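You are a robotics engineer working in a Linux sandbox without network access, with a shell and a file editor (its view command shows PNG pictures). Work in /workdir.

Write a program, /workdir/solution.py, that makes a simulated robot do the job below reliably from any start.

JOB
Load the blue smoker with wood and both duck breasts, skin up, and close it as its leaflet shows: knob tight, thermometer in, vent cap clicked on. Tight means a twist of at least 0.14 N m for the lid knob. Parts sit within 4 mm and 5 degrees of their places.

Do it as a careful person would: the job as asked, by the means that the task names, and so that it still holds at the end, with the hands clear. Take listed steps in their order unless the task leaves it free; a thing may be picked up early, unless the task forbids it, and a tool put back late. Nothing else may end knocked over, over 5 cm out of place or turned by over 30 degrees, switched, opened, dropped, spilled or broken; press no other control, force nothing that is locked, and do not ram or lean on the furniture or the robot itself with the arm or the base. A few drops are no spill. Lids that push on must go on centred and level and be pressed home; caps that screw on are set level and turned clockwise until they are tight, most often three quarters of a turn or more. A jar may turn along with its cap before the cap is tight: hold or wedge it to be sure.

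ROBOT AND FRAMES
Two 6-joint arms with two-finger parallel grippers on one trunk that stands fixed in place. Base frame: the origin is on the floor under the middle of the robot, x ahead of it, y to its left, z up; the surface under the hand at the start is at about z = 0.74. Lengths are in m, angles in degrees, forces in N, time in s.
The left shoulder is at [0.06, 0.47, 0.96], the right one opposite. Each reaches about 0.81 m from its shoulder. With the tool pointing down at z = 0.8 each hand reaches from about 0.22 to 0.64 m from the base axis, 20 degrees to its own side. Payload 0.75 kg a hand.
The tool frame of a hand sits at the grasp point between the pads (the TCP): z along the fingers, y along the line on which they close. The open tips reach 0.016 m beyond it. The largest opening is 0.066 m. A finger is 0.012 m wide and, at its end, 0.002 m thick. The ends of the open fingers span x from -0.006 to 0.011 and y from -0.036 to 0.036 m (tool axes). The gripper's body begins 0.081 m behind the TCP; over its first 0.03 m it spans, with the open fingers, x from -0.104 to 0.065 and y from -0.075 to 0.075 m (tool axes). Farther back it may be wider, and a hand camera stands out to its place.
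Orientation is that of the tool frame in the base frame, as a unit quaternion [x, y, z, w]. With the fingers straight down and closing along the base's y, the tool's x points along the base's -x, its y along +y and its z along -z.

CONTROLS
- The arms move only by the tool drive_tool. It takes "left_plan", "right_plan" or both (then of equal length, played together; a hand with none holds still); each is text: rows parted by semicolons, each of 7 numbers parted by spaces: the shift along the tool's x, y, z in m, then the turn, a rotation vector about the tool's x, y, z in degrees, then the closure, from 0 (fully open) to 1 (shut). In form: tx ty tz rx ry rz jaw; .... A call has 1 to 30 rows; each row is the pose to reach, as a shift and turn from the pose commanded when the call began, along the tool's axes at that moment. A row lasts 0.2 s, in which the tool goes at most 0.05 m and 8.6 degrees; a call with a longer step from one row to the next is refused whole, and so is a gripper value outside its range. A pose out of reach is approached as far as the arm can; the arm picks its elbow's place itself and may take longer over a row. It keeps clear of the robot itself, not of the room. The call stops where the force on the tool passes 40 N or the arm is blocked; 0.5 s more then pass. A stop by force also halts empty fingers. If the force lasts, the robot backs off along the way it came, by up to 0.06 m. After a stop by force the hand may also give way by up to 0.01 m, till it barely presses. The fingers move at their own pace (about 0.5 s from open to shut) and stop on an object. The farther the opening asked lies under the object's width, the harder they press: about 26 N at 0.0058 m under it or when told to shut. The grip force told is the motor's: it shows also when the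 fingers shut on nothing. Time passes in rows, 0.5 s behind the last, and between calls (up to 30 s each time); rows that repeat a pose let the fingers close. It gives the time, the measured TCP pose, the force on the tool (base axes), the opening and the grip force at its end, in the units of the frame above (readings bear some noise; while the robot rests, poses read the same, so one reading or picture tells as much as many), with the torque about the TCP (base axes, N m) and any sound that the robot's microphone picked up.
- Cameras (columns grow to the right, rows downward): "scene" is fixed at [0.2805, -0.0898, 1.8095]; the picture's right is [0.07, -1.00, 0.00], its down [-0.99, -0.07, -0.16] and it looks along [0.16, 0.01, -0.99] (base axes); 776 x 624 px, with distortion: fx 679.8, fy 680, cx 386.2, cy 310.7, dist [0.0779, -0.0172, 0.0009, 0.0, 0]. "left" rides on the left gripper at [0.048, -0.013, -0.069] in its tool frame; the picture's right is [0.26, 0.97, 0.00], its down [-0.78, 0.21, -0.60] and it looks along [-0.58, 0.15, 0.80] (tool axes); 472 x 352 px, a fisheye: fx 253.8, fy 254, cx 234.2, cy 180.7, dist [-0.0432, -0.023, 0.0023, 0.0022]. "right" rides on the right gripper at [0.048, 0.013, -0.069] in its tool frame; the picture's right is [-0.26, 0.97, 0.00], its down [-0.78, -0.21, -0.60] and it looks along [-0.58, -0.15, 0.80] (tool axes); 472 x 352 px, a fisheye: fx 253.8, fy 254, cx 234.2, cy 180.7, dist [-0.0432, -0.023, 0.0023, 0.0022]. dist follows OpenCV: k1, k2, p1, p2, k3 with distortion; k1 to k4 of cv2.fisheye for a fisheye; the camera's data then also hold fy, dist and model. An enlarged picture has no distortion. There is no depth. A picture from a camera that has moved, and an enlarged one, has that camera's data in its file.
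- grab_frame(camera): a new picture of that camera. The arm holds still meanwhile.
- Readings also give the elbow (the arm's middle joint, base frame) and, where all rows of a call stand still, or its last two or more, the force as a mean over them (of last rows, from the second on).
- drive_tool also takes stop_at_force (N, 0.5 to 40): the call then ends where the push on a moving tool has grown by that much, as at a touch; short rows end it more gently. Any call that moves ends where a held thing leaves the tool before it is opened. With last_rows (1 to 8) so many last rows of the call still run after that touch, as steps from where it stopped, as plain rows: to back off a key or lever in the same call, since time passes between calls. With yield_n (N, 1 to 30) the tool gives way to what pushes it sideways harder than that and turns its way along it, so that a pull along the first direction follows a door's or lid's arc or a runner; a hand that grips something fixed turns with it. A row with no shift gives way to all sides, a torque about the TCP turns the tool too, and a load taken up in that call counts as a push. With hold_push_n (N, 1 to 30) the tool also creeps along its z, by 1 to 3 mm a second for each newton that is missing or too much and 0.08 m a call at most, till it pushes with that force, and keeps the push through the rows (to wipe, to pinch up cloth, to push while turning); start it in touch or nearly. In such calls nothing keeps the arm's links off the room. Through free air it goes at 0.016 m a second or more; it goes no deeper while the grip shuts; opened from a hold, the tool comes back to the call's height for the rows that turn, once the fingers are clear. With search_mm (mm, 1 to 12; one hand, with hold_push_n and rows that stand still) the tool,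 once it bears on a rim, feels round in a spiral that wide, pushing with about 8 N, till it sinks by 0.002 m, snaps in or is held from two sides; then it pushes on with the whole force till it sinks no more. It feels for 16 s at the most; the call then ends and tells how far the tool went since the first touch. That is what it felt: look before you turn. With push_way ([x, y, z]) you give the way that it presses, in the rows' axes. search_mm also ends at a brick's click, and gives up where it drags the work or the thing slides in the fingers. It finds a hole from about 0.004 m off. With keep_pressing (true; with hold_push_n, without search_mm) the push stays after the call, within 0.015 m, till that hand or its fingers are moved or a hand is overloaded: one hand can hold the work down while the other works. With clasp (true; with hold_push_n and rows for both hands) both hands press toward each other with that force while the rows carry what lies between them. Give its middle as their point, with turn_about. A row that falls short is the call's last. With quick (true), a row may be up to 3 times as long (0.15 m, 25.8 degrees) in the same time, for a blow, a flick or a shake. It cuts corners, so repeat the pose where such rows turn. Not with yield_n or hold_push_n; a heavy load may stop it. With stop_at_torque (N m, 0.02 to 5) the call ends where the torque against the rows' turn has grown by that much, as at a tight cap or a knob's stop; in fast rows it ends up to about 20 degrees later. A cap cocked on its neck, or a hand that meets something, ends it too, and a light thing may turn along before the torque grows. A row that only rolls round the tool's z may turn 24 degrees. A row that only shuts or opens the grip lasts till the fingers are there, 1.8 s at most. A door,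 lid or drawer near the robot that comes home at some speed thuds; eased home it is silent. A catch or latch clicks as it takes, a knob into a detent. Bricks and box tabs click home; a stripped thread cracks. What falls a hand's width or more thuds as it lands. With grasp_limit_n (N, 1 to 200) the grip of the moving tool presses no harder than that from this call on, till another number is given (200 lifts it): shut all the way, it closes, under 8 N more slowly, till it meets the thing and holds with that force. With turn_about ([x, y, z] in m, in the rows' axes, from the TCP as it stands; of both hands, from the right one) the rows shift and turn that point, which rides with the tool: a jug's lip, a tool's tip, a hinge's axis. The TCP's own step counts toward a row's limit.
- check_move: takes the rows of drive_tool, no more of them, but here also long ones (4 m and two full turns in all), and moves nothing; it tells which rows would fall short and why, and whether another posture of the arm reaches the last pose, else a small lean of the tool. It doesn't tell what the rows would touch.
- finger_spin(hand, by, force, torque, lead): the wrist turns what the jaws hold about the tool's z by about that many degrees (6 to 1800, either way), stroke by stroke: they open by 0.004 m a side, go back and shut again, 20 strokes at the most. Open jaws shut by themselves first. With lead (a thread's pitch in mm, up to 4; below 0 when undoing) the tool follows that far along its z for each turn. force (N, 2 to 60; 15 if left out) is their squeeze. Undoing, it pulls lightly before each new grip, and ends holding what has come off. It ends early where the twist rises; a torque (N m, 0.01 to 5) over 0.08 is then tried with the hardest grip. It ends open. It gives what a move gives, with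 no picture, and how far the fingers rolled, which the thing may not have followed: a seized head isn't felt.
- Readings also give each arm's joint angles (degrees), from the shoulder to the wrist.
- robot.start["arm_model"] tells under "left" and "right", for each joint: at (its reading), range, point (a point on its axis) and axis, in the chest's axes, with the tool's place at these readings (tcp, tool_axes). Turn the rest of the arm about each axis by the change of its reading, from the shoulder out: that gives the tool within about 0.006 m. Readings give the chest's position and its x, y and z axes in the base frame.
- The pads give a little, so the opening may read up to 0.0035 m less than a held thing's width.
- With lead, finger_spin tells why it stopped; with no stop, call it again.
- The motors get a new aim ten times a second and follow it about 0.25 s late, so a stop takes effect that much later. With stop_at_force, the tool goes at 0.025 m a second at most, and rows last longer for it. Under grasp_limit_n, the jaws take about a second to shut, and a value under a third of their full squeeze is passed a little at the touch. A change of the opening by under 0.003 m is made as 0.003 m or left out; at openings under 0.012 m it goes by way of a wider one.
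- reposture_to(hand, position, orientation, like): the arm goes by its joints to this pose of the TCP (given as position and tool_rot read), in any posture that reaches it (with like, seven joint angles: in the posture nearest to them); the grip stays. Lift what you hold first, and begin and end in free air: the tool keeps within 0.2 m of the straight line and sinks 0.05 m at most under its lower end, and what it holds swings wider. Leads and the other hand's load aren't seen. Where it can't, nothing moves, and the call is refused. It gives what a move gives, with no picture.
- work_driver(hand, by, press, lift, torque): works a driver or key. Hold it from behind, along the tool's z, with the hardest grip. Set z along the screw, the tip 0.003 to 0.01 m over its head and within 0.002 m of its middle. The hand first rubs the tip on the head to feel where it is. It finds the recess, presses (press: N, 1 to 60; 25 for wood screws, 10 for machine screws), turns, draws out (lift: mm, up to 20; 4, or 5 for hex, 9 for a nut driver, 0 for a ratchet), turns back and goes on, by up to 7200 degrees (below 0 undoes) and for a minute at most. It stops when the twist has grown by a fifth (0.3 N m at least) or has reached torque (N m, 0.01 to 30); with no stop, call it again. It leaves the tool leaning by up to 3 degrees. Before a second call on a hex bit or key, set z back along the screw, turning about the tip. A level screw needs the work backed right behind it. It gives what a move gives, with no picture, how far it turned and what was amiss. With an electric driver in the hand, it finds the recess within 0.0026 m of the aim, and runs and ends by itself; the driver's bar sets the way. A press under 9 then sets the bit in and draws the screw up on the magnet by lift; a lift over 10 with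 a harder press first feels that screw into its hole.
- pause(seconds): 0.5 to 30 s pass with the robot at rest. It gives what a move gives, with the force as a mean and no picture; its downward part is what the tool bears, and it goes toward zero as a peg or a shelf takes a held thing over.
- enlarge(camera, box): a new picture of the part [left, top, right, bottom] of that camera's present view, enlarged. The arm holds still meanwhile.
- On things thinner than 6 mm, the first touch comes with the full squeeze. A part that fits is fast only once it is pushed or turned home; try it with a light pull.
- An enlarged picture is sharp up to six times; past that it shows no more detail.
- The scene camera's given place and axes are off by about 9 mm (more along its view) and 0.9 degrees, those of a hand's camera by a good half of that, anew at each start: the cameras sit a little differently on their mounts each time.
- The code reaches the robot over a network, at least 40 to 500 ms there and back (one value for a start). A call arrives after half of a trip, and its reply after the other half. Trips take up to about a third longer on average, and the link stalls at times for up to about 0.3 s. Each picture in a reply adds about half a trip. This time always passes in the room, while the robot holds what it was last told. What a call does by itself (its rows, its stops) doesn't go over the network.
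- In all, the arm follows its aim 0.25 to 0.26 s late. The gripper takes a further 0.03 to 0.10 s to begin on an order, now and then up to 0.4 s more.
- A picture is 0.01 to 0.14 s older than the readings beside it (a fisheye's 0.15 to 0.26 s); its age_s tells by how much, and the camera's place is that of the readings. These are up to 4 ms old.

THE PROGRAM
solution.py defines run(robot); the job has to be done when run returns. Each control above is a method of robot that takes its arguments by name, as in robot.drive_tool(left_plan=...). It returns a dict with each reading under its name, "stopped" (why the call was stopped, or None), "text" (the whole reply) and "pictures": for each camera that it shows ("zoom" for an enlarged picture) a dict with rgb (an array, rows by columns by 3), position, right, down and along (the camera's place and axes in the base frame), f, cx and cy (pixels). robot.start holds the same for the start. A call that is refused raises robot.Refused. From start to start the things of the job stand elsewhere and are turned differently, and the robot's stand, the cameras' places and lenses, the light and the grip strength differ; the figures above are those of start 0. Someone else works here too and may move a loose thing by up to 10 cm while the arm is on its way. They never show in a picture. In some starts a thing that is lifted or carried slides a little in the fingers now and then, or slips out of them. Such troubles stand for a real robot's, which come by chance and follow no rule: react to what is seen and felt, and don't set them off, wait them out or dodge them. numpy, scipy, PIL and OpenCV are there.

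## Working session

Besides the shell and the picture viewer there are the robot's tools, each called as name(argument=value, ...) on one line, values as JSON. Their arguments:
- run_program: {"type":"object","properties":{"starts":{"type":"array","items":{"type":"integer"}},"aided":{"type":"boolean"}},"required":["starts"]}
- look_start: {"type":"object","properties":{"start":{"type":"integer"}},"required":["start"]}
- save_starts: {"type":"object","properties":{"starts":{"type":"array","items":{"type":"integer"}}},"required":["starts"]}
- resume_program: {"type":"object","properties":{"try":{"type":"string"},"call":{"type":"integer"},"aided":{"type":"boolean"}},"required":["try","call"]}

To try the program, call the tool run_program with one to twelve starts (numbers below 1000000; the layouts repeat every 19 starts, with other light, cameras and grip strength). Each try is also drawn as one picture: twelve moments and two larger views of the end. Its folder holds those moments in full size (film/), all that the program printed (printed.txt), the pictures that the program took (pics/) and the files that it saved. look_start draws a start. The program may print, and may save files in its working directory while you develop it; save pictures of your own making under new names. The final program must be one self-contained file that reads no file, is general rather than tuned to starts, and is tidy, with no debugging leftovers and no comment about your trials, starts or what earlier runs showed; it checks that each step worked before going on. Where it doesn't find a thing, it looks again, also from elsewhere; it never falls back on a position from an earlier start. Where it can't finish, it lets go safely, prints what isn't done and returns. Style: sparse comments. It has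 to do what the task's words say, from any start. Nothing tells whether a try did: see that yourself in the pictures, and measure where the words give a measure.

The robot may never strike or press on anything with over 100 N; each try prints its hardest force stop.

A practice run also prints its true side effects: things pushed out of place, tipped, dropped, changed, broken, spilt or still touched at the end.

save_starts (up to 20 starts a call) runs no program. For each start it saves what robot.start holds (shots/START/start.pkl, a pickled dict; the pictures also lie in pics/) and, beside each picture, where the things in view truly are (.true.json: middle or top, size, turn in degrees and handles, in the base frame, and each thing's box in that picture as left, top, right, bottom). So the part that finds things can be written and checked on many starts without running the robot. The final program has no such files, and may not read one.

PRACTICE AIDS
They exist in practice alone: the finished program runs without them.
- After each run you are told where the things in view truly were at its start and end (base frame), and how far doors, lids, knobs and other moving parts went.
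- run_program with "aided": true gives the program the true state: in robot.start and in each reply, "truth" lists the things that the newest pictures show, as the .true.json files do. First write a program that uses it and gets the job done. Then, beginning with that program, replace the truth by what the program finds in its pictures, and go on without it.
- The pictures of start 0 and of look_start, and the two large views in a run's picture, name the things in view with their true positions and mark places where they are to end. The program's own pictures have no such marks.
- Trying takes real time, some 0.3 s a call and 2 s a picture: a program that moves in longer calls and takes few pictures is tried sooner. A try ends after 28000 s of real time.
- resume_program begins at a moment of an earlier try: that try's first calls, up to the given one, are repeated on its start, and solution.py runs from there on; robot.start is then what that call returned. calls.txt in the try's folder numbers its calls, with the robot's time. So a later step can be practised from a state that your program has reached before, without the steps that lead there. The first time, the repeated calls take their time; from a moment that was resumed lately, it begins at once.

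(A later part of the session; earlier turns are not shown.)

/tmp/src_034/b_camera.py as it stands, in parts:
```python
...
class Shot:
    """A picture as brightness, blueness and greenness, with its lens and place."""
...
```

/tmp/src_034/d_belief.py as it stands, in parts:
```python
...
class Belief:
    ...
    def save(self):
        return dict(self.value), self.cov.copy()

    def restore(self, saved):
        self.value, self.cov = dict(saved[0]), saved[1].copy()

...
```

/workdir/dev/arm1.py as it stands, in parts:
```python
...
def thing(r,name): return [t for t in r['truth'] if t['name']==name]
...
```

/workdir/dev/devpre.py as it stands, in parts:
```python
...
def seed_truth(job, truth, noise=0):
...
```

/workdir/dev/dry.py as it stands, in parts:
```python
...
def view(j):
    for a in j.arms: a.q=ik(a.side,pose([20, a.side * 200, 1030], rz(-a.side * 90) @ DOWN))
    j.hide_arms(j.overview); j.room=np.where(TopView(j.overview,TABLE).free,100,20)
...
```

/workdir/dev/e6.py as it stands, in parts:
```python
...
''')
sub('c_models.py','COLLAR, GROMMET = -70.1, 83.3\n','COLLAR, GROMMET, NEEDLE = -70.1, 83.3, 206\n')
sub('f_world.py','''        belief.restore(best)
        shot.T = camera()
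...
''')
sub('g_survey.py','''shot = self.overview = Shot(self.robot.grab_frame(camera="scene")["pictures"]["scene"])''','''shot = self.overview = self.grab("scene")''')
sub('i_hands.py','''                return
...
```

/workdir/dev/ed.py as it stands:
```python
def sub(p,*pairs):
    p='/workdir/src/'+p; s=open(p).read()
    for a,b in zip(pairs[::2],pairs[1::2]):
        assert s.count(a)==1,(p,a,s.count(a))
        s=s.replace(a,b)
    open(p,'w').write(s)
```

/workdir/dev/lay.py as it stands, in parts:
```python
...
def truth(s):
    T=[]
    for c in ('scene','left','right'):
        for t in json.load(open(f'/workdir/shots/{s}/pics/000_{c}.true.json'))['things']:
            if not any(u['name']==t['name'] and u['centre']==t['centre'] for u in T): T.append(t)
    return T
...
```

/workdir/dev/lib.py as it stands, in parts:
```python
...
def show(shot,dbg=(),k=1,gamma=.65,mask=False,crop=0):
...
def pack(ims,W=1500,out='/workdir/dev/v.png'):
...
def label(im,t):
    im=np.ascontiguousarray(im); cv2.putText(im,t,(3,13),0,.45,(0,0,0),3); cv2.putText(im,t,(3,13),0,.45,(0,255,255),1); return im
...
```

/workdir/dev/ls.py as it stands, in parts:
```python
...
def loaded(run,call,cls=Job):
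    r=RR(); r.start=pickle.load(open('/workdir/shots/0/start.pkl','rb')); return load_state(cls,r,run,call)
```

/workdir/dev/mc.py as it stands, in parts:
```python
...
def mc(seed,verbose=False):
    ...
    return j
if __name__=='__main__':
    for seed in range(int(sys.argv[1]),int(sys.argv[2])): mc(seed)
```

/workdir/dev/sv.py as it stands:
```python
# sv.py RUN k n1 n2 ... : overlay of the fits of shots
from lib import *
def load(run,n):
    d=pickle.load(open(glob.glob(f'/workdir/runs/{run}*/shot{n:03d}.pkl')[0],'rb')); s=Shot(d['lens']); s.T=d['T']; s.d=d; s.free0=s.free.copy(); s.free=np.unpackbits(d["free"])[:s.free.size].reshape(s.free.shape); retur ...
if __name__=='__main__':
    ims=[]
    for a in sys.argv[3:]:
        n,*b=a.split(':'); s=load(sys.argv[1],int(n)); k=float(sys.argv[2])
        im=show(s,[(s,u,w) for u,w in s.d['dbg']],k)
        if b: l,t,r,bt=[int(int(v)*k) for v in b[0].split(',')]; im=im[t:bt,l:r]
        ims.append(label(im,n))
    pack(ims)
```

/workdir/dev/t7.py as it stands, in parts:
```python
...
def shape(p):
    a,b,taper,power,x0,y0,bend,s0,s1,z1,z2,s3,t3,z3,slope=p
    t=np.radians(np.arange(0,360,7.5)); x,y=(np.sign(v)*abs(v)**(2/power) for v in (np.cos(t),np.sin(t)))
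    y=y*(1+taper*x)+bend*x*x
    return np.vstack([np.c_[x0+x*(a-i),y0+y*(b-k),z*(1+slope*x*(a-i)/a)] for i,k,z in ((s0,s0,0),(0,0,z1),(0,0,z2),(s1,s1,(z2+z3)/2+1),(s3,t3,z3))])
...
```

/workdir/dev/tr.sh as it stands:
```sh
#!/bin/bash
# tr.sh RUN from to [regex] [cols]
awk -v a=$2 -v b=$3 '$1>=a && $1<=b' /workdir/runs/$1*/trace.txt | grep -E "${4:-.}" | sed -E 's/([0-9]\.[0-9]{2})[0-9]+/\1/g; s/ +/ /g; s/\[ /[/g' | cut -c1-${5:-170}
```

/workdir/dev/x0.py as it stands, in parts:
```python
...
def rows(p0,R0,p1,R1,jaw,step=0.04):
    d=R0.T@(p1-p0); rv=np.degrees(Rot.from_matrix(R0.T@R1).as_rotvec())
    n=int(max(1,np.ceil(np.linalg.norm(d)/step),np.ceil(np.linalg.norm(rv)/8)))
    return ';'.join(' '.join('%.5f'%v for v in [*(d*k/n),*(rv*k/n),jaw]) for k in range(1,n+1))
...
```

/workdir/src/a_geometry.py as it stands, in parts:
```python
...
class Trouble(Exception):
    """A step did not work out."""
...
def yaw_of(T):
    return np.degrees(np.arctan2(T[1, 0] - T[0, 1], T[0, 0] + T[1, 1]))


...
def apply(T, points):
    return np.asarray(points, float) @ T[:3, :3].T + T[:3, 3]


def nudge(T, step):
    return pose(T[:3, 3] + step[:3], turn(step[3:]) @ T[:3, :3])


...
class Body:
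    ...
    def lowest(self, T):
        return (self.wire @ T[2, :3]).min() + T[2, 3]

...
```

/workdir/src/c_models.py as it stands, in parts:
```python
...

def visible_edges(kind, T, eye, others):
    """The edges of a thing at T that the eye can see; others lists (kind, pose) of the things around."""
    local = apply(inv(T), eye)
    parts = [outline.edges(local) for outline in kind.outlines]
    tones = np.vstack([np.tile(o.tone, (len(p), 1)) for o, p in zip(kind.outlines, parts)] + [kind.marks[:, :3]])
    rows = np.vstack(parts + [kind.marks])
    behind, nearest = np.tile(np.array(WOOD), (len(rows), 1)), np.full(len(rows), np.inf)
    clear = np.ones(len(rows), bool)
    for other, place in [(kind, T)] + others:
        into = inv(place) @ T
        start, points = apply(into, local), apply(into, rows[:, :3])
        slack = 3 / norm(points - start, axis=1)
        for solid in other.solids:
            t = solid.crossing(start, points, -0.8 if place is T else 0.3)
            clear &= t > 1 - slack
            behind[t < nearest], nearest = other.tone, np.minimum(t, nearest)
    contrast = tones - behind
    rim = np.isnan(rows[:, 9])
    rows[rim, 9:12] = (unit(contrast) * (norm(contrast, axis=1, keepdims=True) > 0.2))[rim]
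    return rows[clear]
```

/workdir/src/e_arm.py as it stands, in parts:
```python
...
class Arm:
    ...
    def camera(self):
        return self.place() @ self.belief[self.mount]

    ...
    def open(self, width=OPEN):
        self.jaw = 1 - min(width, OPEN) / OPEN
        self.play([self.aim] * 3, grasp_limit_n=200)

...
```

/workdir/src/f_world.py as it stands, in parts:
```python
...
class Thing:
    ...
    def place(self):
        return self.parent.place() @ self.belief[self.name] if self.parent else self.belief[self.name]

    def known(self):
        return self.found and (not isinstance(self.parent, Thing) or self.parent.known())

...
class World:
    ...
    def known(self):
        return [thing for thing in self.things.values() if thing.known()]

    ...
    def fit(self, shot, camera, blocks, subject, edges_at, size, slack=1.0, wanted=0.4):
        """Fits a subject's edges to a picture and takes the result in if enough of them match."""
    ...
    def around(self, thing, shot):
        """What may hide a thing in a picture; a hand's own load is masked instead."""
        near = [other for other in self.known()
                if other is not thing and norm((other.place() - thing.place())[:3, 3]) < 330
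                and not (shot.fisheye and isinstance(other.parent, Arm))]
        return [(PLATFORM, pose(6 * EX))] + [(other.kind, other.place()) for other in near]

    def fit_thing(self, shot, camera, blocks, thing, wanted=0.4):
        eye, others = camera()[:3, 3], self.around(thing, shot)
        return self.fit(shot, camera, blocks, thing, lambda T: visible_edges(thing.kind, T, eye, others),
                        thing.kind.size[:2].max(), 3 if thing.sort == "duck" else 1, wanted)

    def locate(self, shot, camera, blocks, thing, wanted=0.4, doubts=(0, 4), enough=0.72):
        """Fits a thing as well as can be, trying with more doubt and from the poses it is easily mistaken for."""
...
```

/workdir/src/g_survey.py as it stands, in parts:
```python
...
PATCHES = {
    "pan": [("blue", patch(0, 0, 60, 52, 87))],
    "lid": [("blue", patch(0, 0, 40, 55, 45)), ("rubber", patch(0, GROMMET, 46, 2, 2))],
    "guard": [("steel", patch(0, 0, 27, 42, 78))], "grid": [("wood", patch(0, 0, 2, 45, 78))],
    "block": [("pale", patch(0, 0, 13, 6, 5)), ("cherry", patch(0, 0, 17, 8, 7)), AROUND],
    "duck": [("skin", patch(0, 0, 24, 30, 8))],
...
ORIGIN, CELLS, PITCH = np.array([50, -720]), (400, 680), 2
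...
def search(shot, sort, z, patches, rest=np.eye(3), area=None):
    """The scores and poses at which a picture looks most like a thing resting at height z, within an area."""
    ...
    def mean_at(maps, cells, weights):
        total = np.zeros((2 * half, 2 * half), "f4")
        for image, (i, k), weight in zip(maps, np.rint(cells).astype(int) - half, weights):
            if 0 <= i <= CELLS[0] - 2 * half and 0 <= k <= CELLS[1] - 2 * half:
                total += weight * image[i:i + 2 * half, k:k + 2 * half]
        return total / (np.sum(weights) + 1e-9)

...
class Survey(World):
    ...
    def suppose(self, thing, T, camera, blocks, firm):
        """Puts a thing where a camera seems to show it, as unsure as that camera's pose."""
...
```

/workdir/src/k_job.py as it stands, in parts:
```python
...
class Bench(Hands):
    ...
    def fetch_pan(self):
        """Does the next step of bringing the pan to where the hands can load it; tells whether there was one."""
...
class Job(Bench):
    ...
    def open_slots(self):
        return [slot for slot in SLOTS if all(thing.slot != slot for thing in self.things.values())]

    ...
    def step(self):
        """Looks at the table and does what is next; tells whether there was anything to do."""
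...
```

View /workdir/dev/v.png

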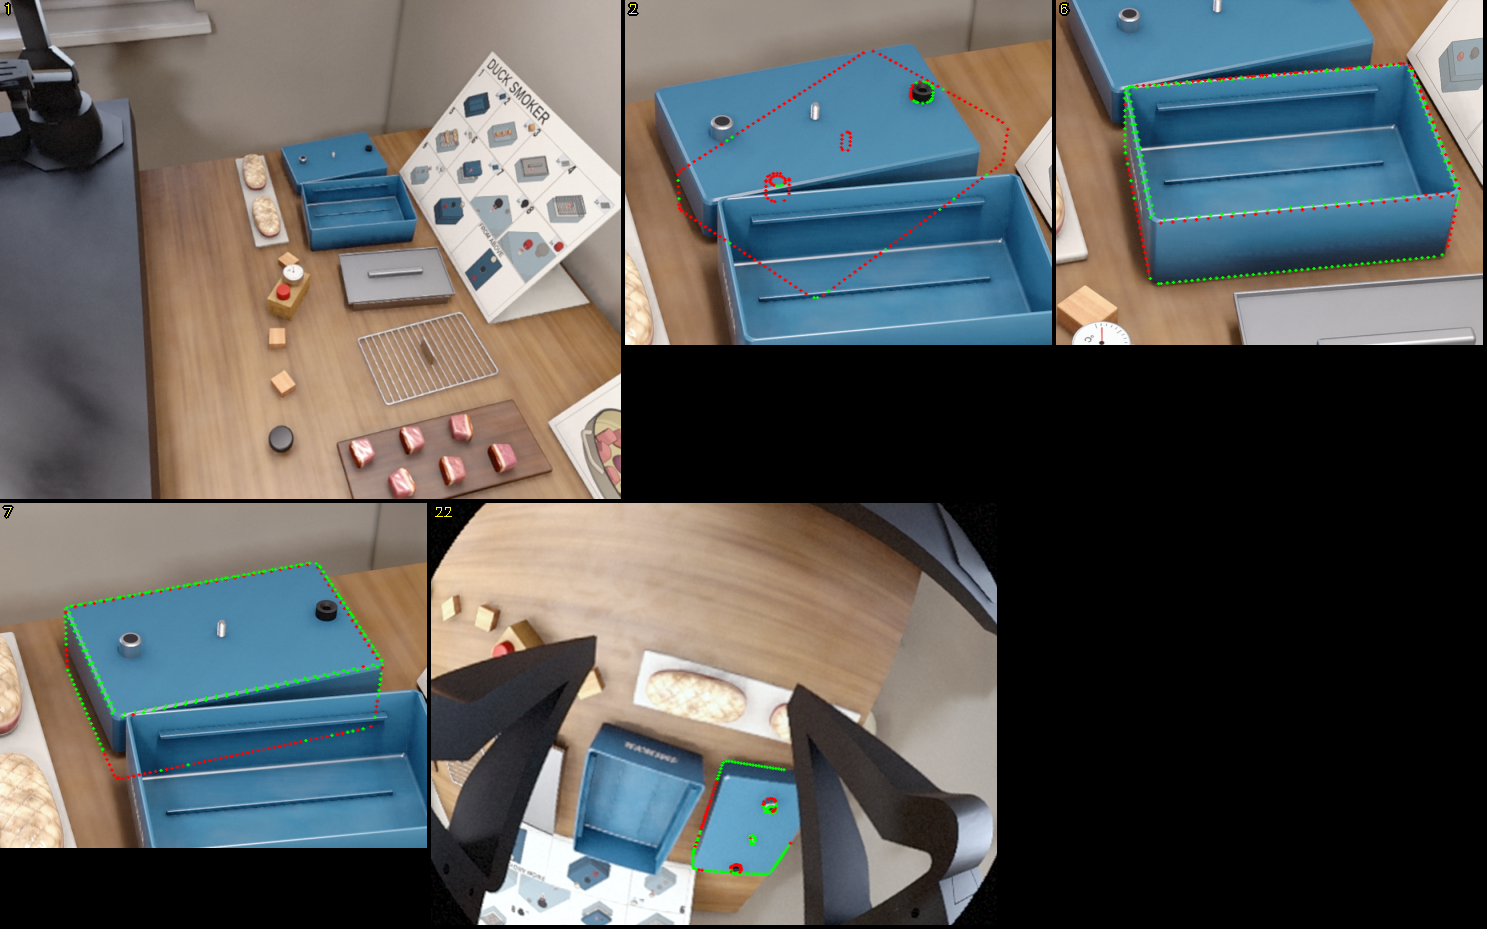

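```bash
cd /workdir/dev; cat > e8.py <<'EOF'
from ed import sub
sub('g_survey.py','''            if 0 <= i <= CELLS[0] - 2 * half and 0 <= k <= CELLS[1] - 2 * half:
                total += weight * image[i:i + 2 * half, k:k + 2 * half]
''','''            if min(i, k) >= 0:
                part = image[i:i + 2 * half, k:k + 2 * half]
                total[:part.shape[0], :part.shape[1]] += weight * part
''')
EOF
python3 e8.py; python3 - <<'EOF'
from sv import *
s=load('042_start6',1); s.free=s.free0; s.T=Shot(s.lens).T
for k in ('lid','pan'): print(k,[(round(float(a),2),T[:2,3],round(yaw_of(T))) for a,T in search(s,k,740,PATCHES[k])], s.T[:3,3])
EOF
for r in 118 119 121; do ./tr.sh 040_start$r 20 50 'FIND duck|MERIT duck|   as|AUDIT duck|zoom|look' 200 | awk '/FIND duck 1/{p=1} p' | head -24; echo; done
```

```text
lid [(0.55, array([586., 354.]), -88), (0.21, array([648., 274.]), -16), (0.2, array([562., 210.]), 68), (0.19, array([598., 124.]), 120)] [ 293.1 -549.7 1518.5]
pan [(0.61, array([588., 184.]), 84), (0.58, array([578., 326.]), 92), (0.39, array([482., 318.]), 92), (0.33, array([584.,  84.]), 172)] [ 293.1 -549.7 1518.5]
23 FIND duck 1 on_board [(0.71, array([430., 250.]), 0), (0.69, array([438., 106.]), 0), (0.45, array([426., 140.]), 0), (0.45, array([440., 212.]), 0)]
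24 zoom #16
24 as 0 [430. 250. 748.] None True 0.67 -> [427.5 248.3 747.9] 0
25 zoom #17
25 as 0 [440. 212. 748.] None True 0.0 -> [440. 212. 748.] 0
25 AUDIT duck 1 vs world err [2.5 2.3 -0.1] yaw 0.0 tilt est 0.0 true 0 
25 MERIT duck 1 0.57 0.33
25 FIND duck 2 on_board [(0.69, array([438., 106.]), 0), (0.43, array([424., 142.]), 0), (0.33, array([424., 178.]), 0), (0.24, array([422., 222.]), 0)]
26 zoom #18
26 as 0 [438. 106. 748.] None True 0.0 -> [438. 106. 748.] 0
27 zoom #19
27 as 0 [424. 142. 748.] None True 0.0 -> [424. 142. 748.] 0
28 zoom #20
28 as 0 [424. 178. 748.] None True 0.0 -> [424. 178. 748.] 0
29 zoom #21
29 as 0 [422. 222. 748.] None True 0.0 -> [422. 222. 748.] 0
29 FIND duck 2 None [(0.69, array([438., 104.]), 0), (0.47, array([426., 134.]), 0), (0.42, array([446., 70.]), 0), (0.39, array([526., -426.]), 0)]
30 zoom #22
30 as 0 [437.2 105.1 748. ] None True 0.0 -> [437.2 105.1 748. ] 0
31 zoom #23
31 as 0 [425.3 134.9 748. ] None True 0.0 -> [425.3 134.9 748. ] 0
32 zoom #24
32 as 0 [446. 70. 740.] None True 0.0 -> [446. 70. 740.] 0
33 zoom #25

21 FIND duck 1 on_board [(0.67, array([430., 166.]), 0), (0.67, array([434., 308.]), 0), (0.47, array([436., 276.]), 0)]
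22 zoom #14
22 as 0 [430. 166. 747.9] None True 0.0 -> [430. 166. 747.9] 0
23 zoom #15
23 as 0 [434. 308. 747.9] None True 0.73 -> [428.8 306.8 747.9] 0
24 zoom #16
24 as 0 [436. 276. 747.9] None True 0.0 -> [436. 276. 747.9] 0
24 AUDIT duck 1 vs world err [-2.2 4.8 -0.1] yaw -0.7 tilt est 0.0 true 0 
24 MERIT duck 1 0.61 0.33
24 FIND duck 2 on_board [(0.67, array([430., 166.]), 0), (0.45, array([438., 196.]), 0), (0.36, array([420., 222.]), 0), (0.27, array([438., 250.]), 0)]
25 zoom #17
25 as 0 [430. 166. 747.9] None True 0.0 -> [430. 166. 747.9] 0
26 zoom #18
26 as 0 [438. 196. 747.9] None True 0.0 -> [438. 196. 747.9] 0
27 zoom #19
27 as 0 [420. 222. 748.] None True 0.0 -> [420. 222. 748.] 0
28 zoom #20
28 as 0 [438. 250. 748.] None True 0.0 -> [438. 250. 748.] 0
28 FIND duck 2 None [(0.67, array([432., 164.]), 0), (0.48, array([424., 194.]), 0), (0.43, array([516., -374.]), 0), (0.41, array([426., 128.]), 0)]
29 zoom #21
29 as 0 [430.9 164.4 747.9] None True 0.0 -> [430.9 164.4 747.9] 0
30 zoom #22
30 as 0 [423. 194.2 747.9] None True 0.0 -> [423. 194.2 747.9] 0
31 zoom #23

20 FIND duck 1 on_board [(0.47, array([412., 270.]), 0), (0.44, array([410., 114.]), 0), (0.43, array([416., 238.]), 0), (0.35, array([400., 208.]), 0)]
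21 zoom #13
21 as 0 [412. 270. 748.] None True 0.75 -> [407.4 257.6 748. ] 0
22 zoom #14
22 as 0 [416. 238. 748.] None True 0.0 -> [416. 238. 748.] 0
22 AUDIT duck 1 vs world err [-2.6 -4.4 -0. ] yaw -0.7 tilt est 0.0 true 0 
22 MERIT duck 1 0.53 0.33
22 FIND duck 2 on_board [(0.44, array([410., 114.]), 0), (0.28, array([416., 170.]), 0), (0.24, array([400., 200.]), 0), (0.22, array([406., 230.]), 0)]
23 zoom #15
23 as 0 [410. 114. 748.] None True 0.54 -> [404. 112.2 748. ] 0
24 zoom #16
24 as 0 [416. 170. 748.] None True 0.0 -> [416. 170. 748.] 0
25 zoom #17
25 as 0 [400. 200. 748.] None True 0.0 -> [400. 200. 748.] 0
26 zoom #18
26 as 0 [406. 230. 748.] None True 0.0 -> [406. 230. 748.] 0
26 FIND duck 2 None [(0.43, array([412., 114.]), 0), (0.39, array([526., -434.]), 0), (0.39, array([634., -558.]), 0), (0.35, array([488., -378.]), 0)]
27 zoom #19
27 as 0 [410.8 114. 748. ] None True 0.0 -> [410.8 114. 748. ] 0
28 zoom #20
28 as 0 [526. -434. 740.] None True 0.0 -> [526. -434. 740.] 0
29 zoom #21
29 as 0 [634. -558. 740.] None True 0.0 -> [634. -558. 740.] 0
30 zoom #22
```

```bash
cd /workdir/dev; python3 - <<'EOF'
from sv import *
ims=[]
for r,n in (('040_start118',16),('040_start118',18),('040_start119',14),('040_start119',15),('040_start121',13),('040_start121',15)):
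    s=load(r,n); k=480/s.size[0]; ims.append(label(show(s,[(s,u,w) for u,w in s.d['dbg']],k),r[-3:]+' '+str(n)))
pack(ims)
EOF
./tr.sh 040_start118 26 26 fit; ./tr.sh 040_start119 22 22 fit
```

```text
(no output)
```

View /workdir/dev/v.png

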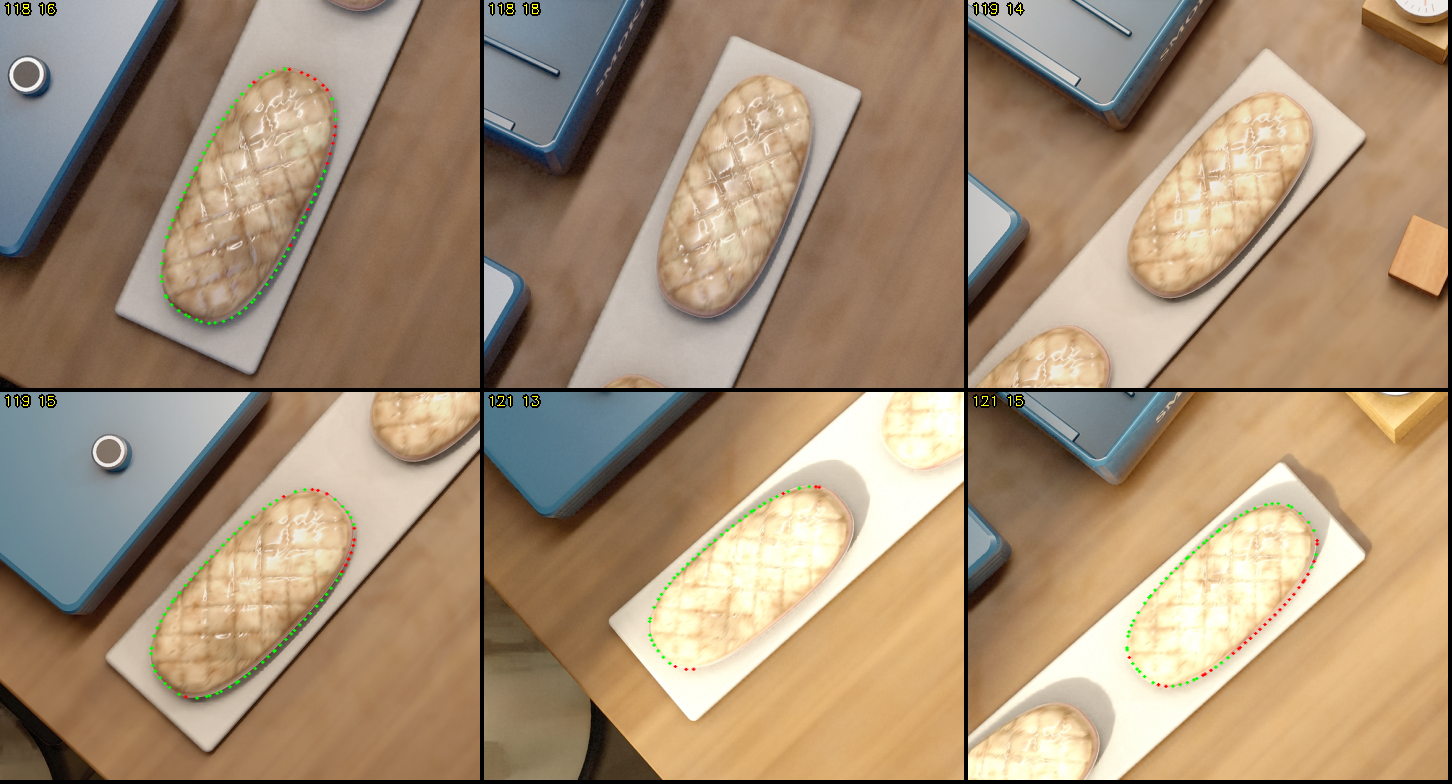

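```bash
cd /workdir/dev; cat ls.py; cat > t26.py <<'EOF'
from ls import *
from sv import load
for r,n,name in (('040_start118',16,0),('040_start118',18,1),('040_start119',14,1),('040_start119',15,0),('040_start121',13,0),('040_start121',15,1)):
    c=int(sorted(glob.glob(f'/workdir/runs/{r}/state*'))[0][-7:-4]); j=loaded(r,c); s=load(r,n)
    ds=sorted([j.things['duck 1'],j.things['duck 2']],key=lambda t:-t.place()[1,3]); d=ds[name]
    j.suppose(d,nudge(d.place(),np.array([3,2,0,0,0,2.])),j.scene_camera,['scene'],True)
    print(r,n,round(j.locate(s,j.scene_camera,['scene'],d,0.2,(0,)),2),d.place()[:3,3])
EOF
python3 t26.py 2>&1 | grep 040; cat > e8.py <<'EOF'
from ed import sub
sub('c_models.py','''def visible_edges(kind, T, eye, others):
    """The edges of a thing at T that the eye can see; others lists (kind, pose) of the things around."""
''','''def visible_edges(kind, T, eye, others, floor=0.0):
    """The edges of a thing at T that others, listed as (kind, pose), do not hide with their parts above a floor."""
''','''    clear = np.ones(len(rows), bool)
''','''    clear, sight = np.ones(len(rows), bool), apply(T, rows[:, :3]) - eye
    own = 1 - 3 / norm(sight, axis=1)
    foreign = np.minimum(own, (floor - eye[2]) / np.minimum(sight[:, 2], -1e-3))
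''','''        slack = 3 / norm(points - start, axis=1)
''','','''            clear &= t > 1 - slack
''','''            clear &= t > (own if place is T else foreign)
''')
sub('f_world.py','''        eye, others = camera()[:3, 3], self.around(thing, shot)
        return self.fit(shot, camera, blocks, thing, lambda T: visible_edges(thing.kind, T, eye, others),
''','''        eye, others, floor = camera()[:3, 3], self.around(thing, shot), thing.kind.lowest(thing.place()) + 1
        return self.fit(shot, camera, blocks, thing, lambda T: visible_edges(thing.kind, T, eye, others, floor),
''')
EOF
python3 e8.py; echo after; python3 t26.py 2>&1 | grep 040
```

```text
from lib import *
class RR: pass
def loaded(run,call,cls=Job):
    r=RR(); r.start=pickle.load(open('/workdir/shots/0/start.pkl','rb')); return load_state(cls,r,run,call)
040_start118 16 0 [432.46 246.37 747.95]
040_start118 18 0 [440.42 101.73 748.12]
040_start119 14 0 [429.73 160.   748.03]
040_start119 15 0 [431.22 307.35 747.92]
040_start121 13 0.44 [411.9  264.04 747.95]
040_start121 15 0.55 [407.79 118.54 747.93]
after
040_start118 16 0.6 [429.46 244.6  747.94]
040_start118 18 0.52 [437.32 100.27 748.11]
040_start119 14 0.73 [427.88 160.76 748.01]
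040_start119 15 0.63 [428.9  306.14 747.91]
040_start121 13 0.65 [412.11 264.31 747.94]
040_start121 15 0.71 [408.11 119.26 747.92]
```

```bash
cd /workdir/dev; cat > t27.py <<'EOF'
from mc import *
def draw(j,title):
    im=np.full((560,1000,3),255,'u1')
    for t in j.known():
        p=apply(t.place(),t.kind.wire); u=np.c_[480-p[:,1],740-p[:,0]].astype('i4')
        cv2.polylines(im,[cv2.convexHull(u)],True,(0,0,0),1); cv2.putText(im,t.name[:2],tuple(u.mean(0).astype(int)),0,.6,(0,0,255))
    return label(cv2.resize(im,None,fx=.7,fy=.7,interpolation=cv2.INTER_AREA),title)
if __name__=='__main__':
    ims=[draw(mc(int(s),True),s) for s in sys.argv[1:]]; pack(ims)
EOF
python3 t27.py 215 220 226 82 | sed -E 's/.*(\*\*.*)/\1/' | cut -c1-600
```

```text
** gr:r(30,10)44/98 du:l(0,8)116/63 du:l(0,8)101/79 li:l(0,10)64/71 kn:r(0,8)121/62 ca:l(0,8)112/81 th:l(0,8)120/52 stand>l(0,35,8)(494,24,-107)c5 drag stand l(86,32,0)(457,24)
** gr:r(20,10)56/105 du:l(15,8)109/63 du:l(5,8)81/64 li:l(10,10)62/62 kn:r(0,8)137/82 ca:r(0,8)126/92 th:r(0,8)125/67 stand>r(0,20,8)(479,-32,-90)c2 drag stand r(92,22,0)(449,-32)
** gr:r(5,10)63/92 du:r(15,8)61/102 du:l(15,8)115/59 li:l(20,10)69/59 kn:r(0,8)140/95 ca:r(0,8)126/104 th:r(0,8)125/80 stand>r(0,0,8)(476,-64,-90)c4
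** gu:r(5,10)146/70 gr:r(26,10)44/95 du:l(0,8)116/63 du:l(0,8)101/79 li:l(0,10)64/71 kn:r(0,8)115/62 ca:l(0,8)112/81 th:l(0,8)120/52 stand>l(0,35,8)(494,24,-107)c5 drag stand l(86,32,0)(457,24)
```

View /workdir/dev/v.png

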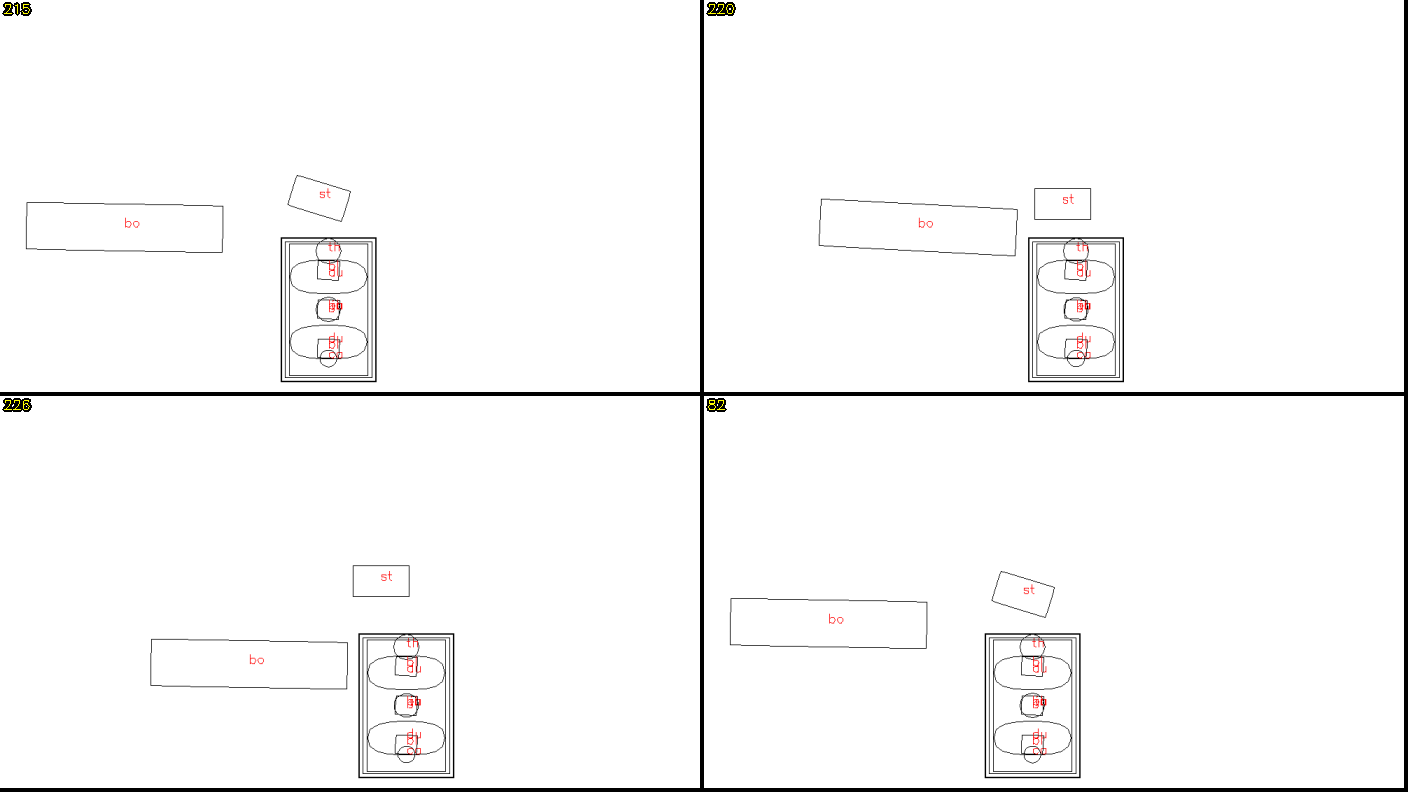

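```bash
cd /workdir/dev; cat > mc2.py <<'EOF'
# targeted Monte Carlo: one sort is moved just before it is fetched into the smoker
from t27 import *
def stage(j,sort):
    for _ in range(45):
        if not j.fetch_pan():
            if j.open_slots()[0][0]==sort: return
            j.step()
def clone(j):
    return j.belief.save(),{n:dict(t.__dict__) for n,t in j.things.items()},list(j.out)
def back(j,c):
    j.belief.restore(c[0]); j.out=list(c[2])
    for n,t in j.things.items(): t.__dict__.update(c[1][n])
def run(st,n,only=None):
    r=R(); r.start=pickle.load(open(f'/workdir/shots/{st}/start.pkl','rb')); j=MC(r); seed_truth(j,truth(st)); j.out=[]
    j.edge=j.things['lid'].place()[1,3]+85; j.py=j.things['pan'].place()[1,3]; view(j); j.when=-1
    for a in j.arms: a.calibrated=True
    bad=[]
    for sort in ('grid','duck','lid','knob'):
        stage(j,sort); c=clone(j); res=''
        for k in range(n*(2 if sort=='duck' else 1)):
            if only and only!=(sort,k): continue
            back(j,c); j.rng=np.random.default_rng(st*100+k); j.n=0; j.when=1+(k%2 if sort=='duck' else 0); j.out=[]
            try:
                for _ in range(12):
                    try: j.step()
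                    except Trouble as e:
                        if str(e)!='moved': raise
                    if j.open_slots()[0][0]!=sort: res+=str(min(9,len(j.out))); break
                else: raise Trouble('loop')
            except Trouble as e:
                res+='X'; print('FAIL',st,sort,k,e,j.out,flush=True); bad.append(draw(j,f'{st} {sort} {k}'))
        back(j,c); j.when=-1; print(st,sort,res,flush=True)
    return bad
if __name__=='__main__':
    bad=sum((run(st,int(sys.argv[3])) for st in range(int(sys.argv[1]),int(sys.argv[2]))),[]); pickle.dump(bad,open(f'bad{sys.argv[1]}.pkl','wb'))
EOF
(python3 mc2.py 0 10 5 > o1.txt 2>&1 & python3 mc2.py 10 19 5 > o2.txt 2>&1; wait); cat o1.txt o2.txt | grep -v FAIL | paste - - - - ; grep -h FAIL o1.txt o2.txt | cut -c1-170
```

```text
0 grid 22222	0 duck 3333333333	0 lid 22222	0 knob 22222
1 grid 22222	1 duck 3333333333	1 lid 22222	1 knob 22222
2 grid 22222	2 duck 3333333333	2 lid 22222	2 knob 22222
3 grid 22222	3 duck 3333333333	3 lid 22222	3 knob 22222
4 grid 22222	4 duck 3333333333	4 lid 22222	4 knob 22222
5 grid 22222	5 duck 3333333333	5 lid 22222	5 knob 22222
6 grid X222X	6 duck 3X333X3X33	6 lid 22222	6 knob 22222
7 grid 22222	7 duck 33X3333333	7 lid 22222	7 knob 22222
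8 grid 22222	8 duck 3333333333	8 lid 22222	8 knob 22222
9 grid 22X22	9 duck 3333333333	9 lid 22222	9 knob 22222
10 grid 22222	10 duck 3333333333	10 lid 22222	10 knob 22222
11 grid 22222	11 duck 3333333333	11 lid 22222	11 knob 22222
12 grid 22222	12 duck 3333333333	12 lid 22222	12 knob 22222
13 grid 2X222	13 duck 3X33333X33	13 lid 22222	13 knob 22222
14 grid 2X222	14 duck 3333333333	14 lid 22222	14 knob 222X2
15 grid 22222	15 duck 3333333333	15 lid 22222	15 knob 22222
16 grid 22X22	16 duck 33X3333334	16 lid 22222	16 knob 22222
17 grid 22222	17 duck 333433334X	17 lid 22222	17 knob 22222
18 grid 22222	18 duck 33X3333333	18 lid 22222	18 knob 22222
FAIL 6 grid 0 no hand can bring the grid ['**grid>(617,-93)**']
FAIL 6 grid 4 no hand can bring the grid ['**grid>(612,-92)**']
FAIL 6 duck 1 no hand can bring the duck ['du:l(0, 8)116/63', '**duck 2>(333,180)**']
FAIL 6 duck 5 no hand can bring the duck ['du:l(0, 8)116/63', '**duck 2>(335,199)**']
FAIL 6 duck 7 no hand can bring the duck ['du:l(0, 8)116/63', '**duck 2>(337,207)**']
FAIL 7 duck 2 no hand can bring the duck ['**duck 2>(325,128)**', 'du:l(10, 8)111/60']
FAIL 9 grid 2 no hand can bring the grid ['**grid>(618,-58)**']
FAIL 13 grid 1 no hand can bring the grid ['**grid>(613,-90)**']
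FAIL 13 duck 1 no hand can bring the duck ['du:l(5, 8)106/66', '**duck 1>(450,319)**']
FAIL 13 duck 7 no hand can bring the duck ['du:l(5, 8)106/66', '**duck 1>(451,338)**']
FAIL 14 grid 1 no hand can bring the grid ['**grid>(619,-73)**']
FAIL 14 knob 3 no hand can bring the knob ['**knob>(231,-104)**']
FAIL 16 grid 2 no hand can bring the grid ['**grid>(614,-60)**']
FAIL 16 duck 2 no hand can bring the duck ['**duck 1>(309,281)**', 'du:l(0, 8)102/66']
FAIL 17 duck 9 no hand can bring the duck ['du:r(15, 8)61/102', '**duck 1>(443,205)**']
FAIL 18 duck 2 no hand can bring the duck ['**duck 2>(499,-20)**', 'du:l(35, 4.5)102/51']
```

```bash
cd /workdir; ls; ls dev | head -100; wc -l src/*.py; cat dev/build.sh
```

```text
dev
pics
runs
shots
solution.py
src
start0
a1.py
a2.py
a3.py
a4.py
arm0.py
arm1.py
b1.py
b2.py
b3.py
b4.py
b5.py
b6.py
b7.py
b8.py
b9.py
ba.py
bad0.pkl
bad10.pkl
base.py
bench.py
bf.py
bt.py
build.sh
c1.py
c2.py
c3.py
cal.py
cal0.pkl
cal_3.pkl
cal_8.pkl
cams.pkl
crops.py
cw.py
devpre.py
dial.py
dial2.py
dims.py
dry.py
dry_0.txt
dry_10.txt
dry_15.txt
dry_5.txt
e1.py
e2.py
e3.py
e4.py
e5.py
e6.py
e7.py
e8.py
ed.py
f1.py
f2.py
f3.py
fin.py
fing.py
fs.py
g1.py
g2.py
g3.py
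g4.py
geo.py
kin0.py
lay.py
leaf.py
lib.py
ls.py
m0.png
m1.png
m2.png
m3.png
m3.py
m4.py
main_a.py
main_b.py
main_d.py
main_k.py
main_r.py
main_x.py
mc.py
mc1.txt
mc2.py
mc2.txt
mk.sh
mont.py
mount.pkl
o1.txt
o2.txt
ov.py
panT.pkl
pf.py
rep.sh
s1.py
sets.pkl
sheet.py
st.py
sv.py
t1.py
t10.py
t11.py
   175 src/a_geometry.py
   123 src/b_camera.py
   203 src/c_models.py
   120 src/d_belief.py
   227 src/e_arm.py
   235 src/f_world.py
   376 src/g_survey.py
   152 src/h_plan.py
   259 src/i_hands.py
   411 src/k_job.py
     4 src/z_run.py
  2285 total
#!/bin/bash
# build.sh [dev main [RUN CALL]]  -> solution.py ; without argument the final file
cd /workdir
if [ -n "$1" ]; then cat src/[a-y]_*.py dev/devpre.py dev/$1 > solution.py; if [ -n "$2" ]; then echo "RESUME=('$2',$3)" >> solution.py; else echo "RESUME=None" >> solution.py; fi; else cat src/[a-z]_*.py | grep -v '# DEV$' > solution.py; fi
python3 -c "import ast;ast.parse(open('/workdir/solution.py').read())" && wc -l solution.py
```

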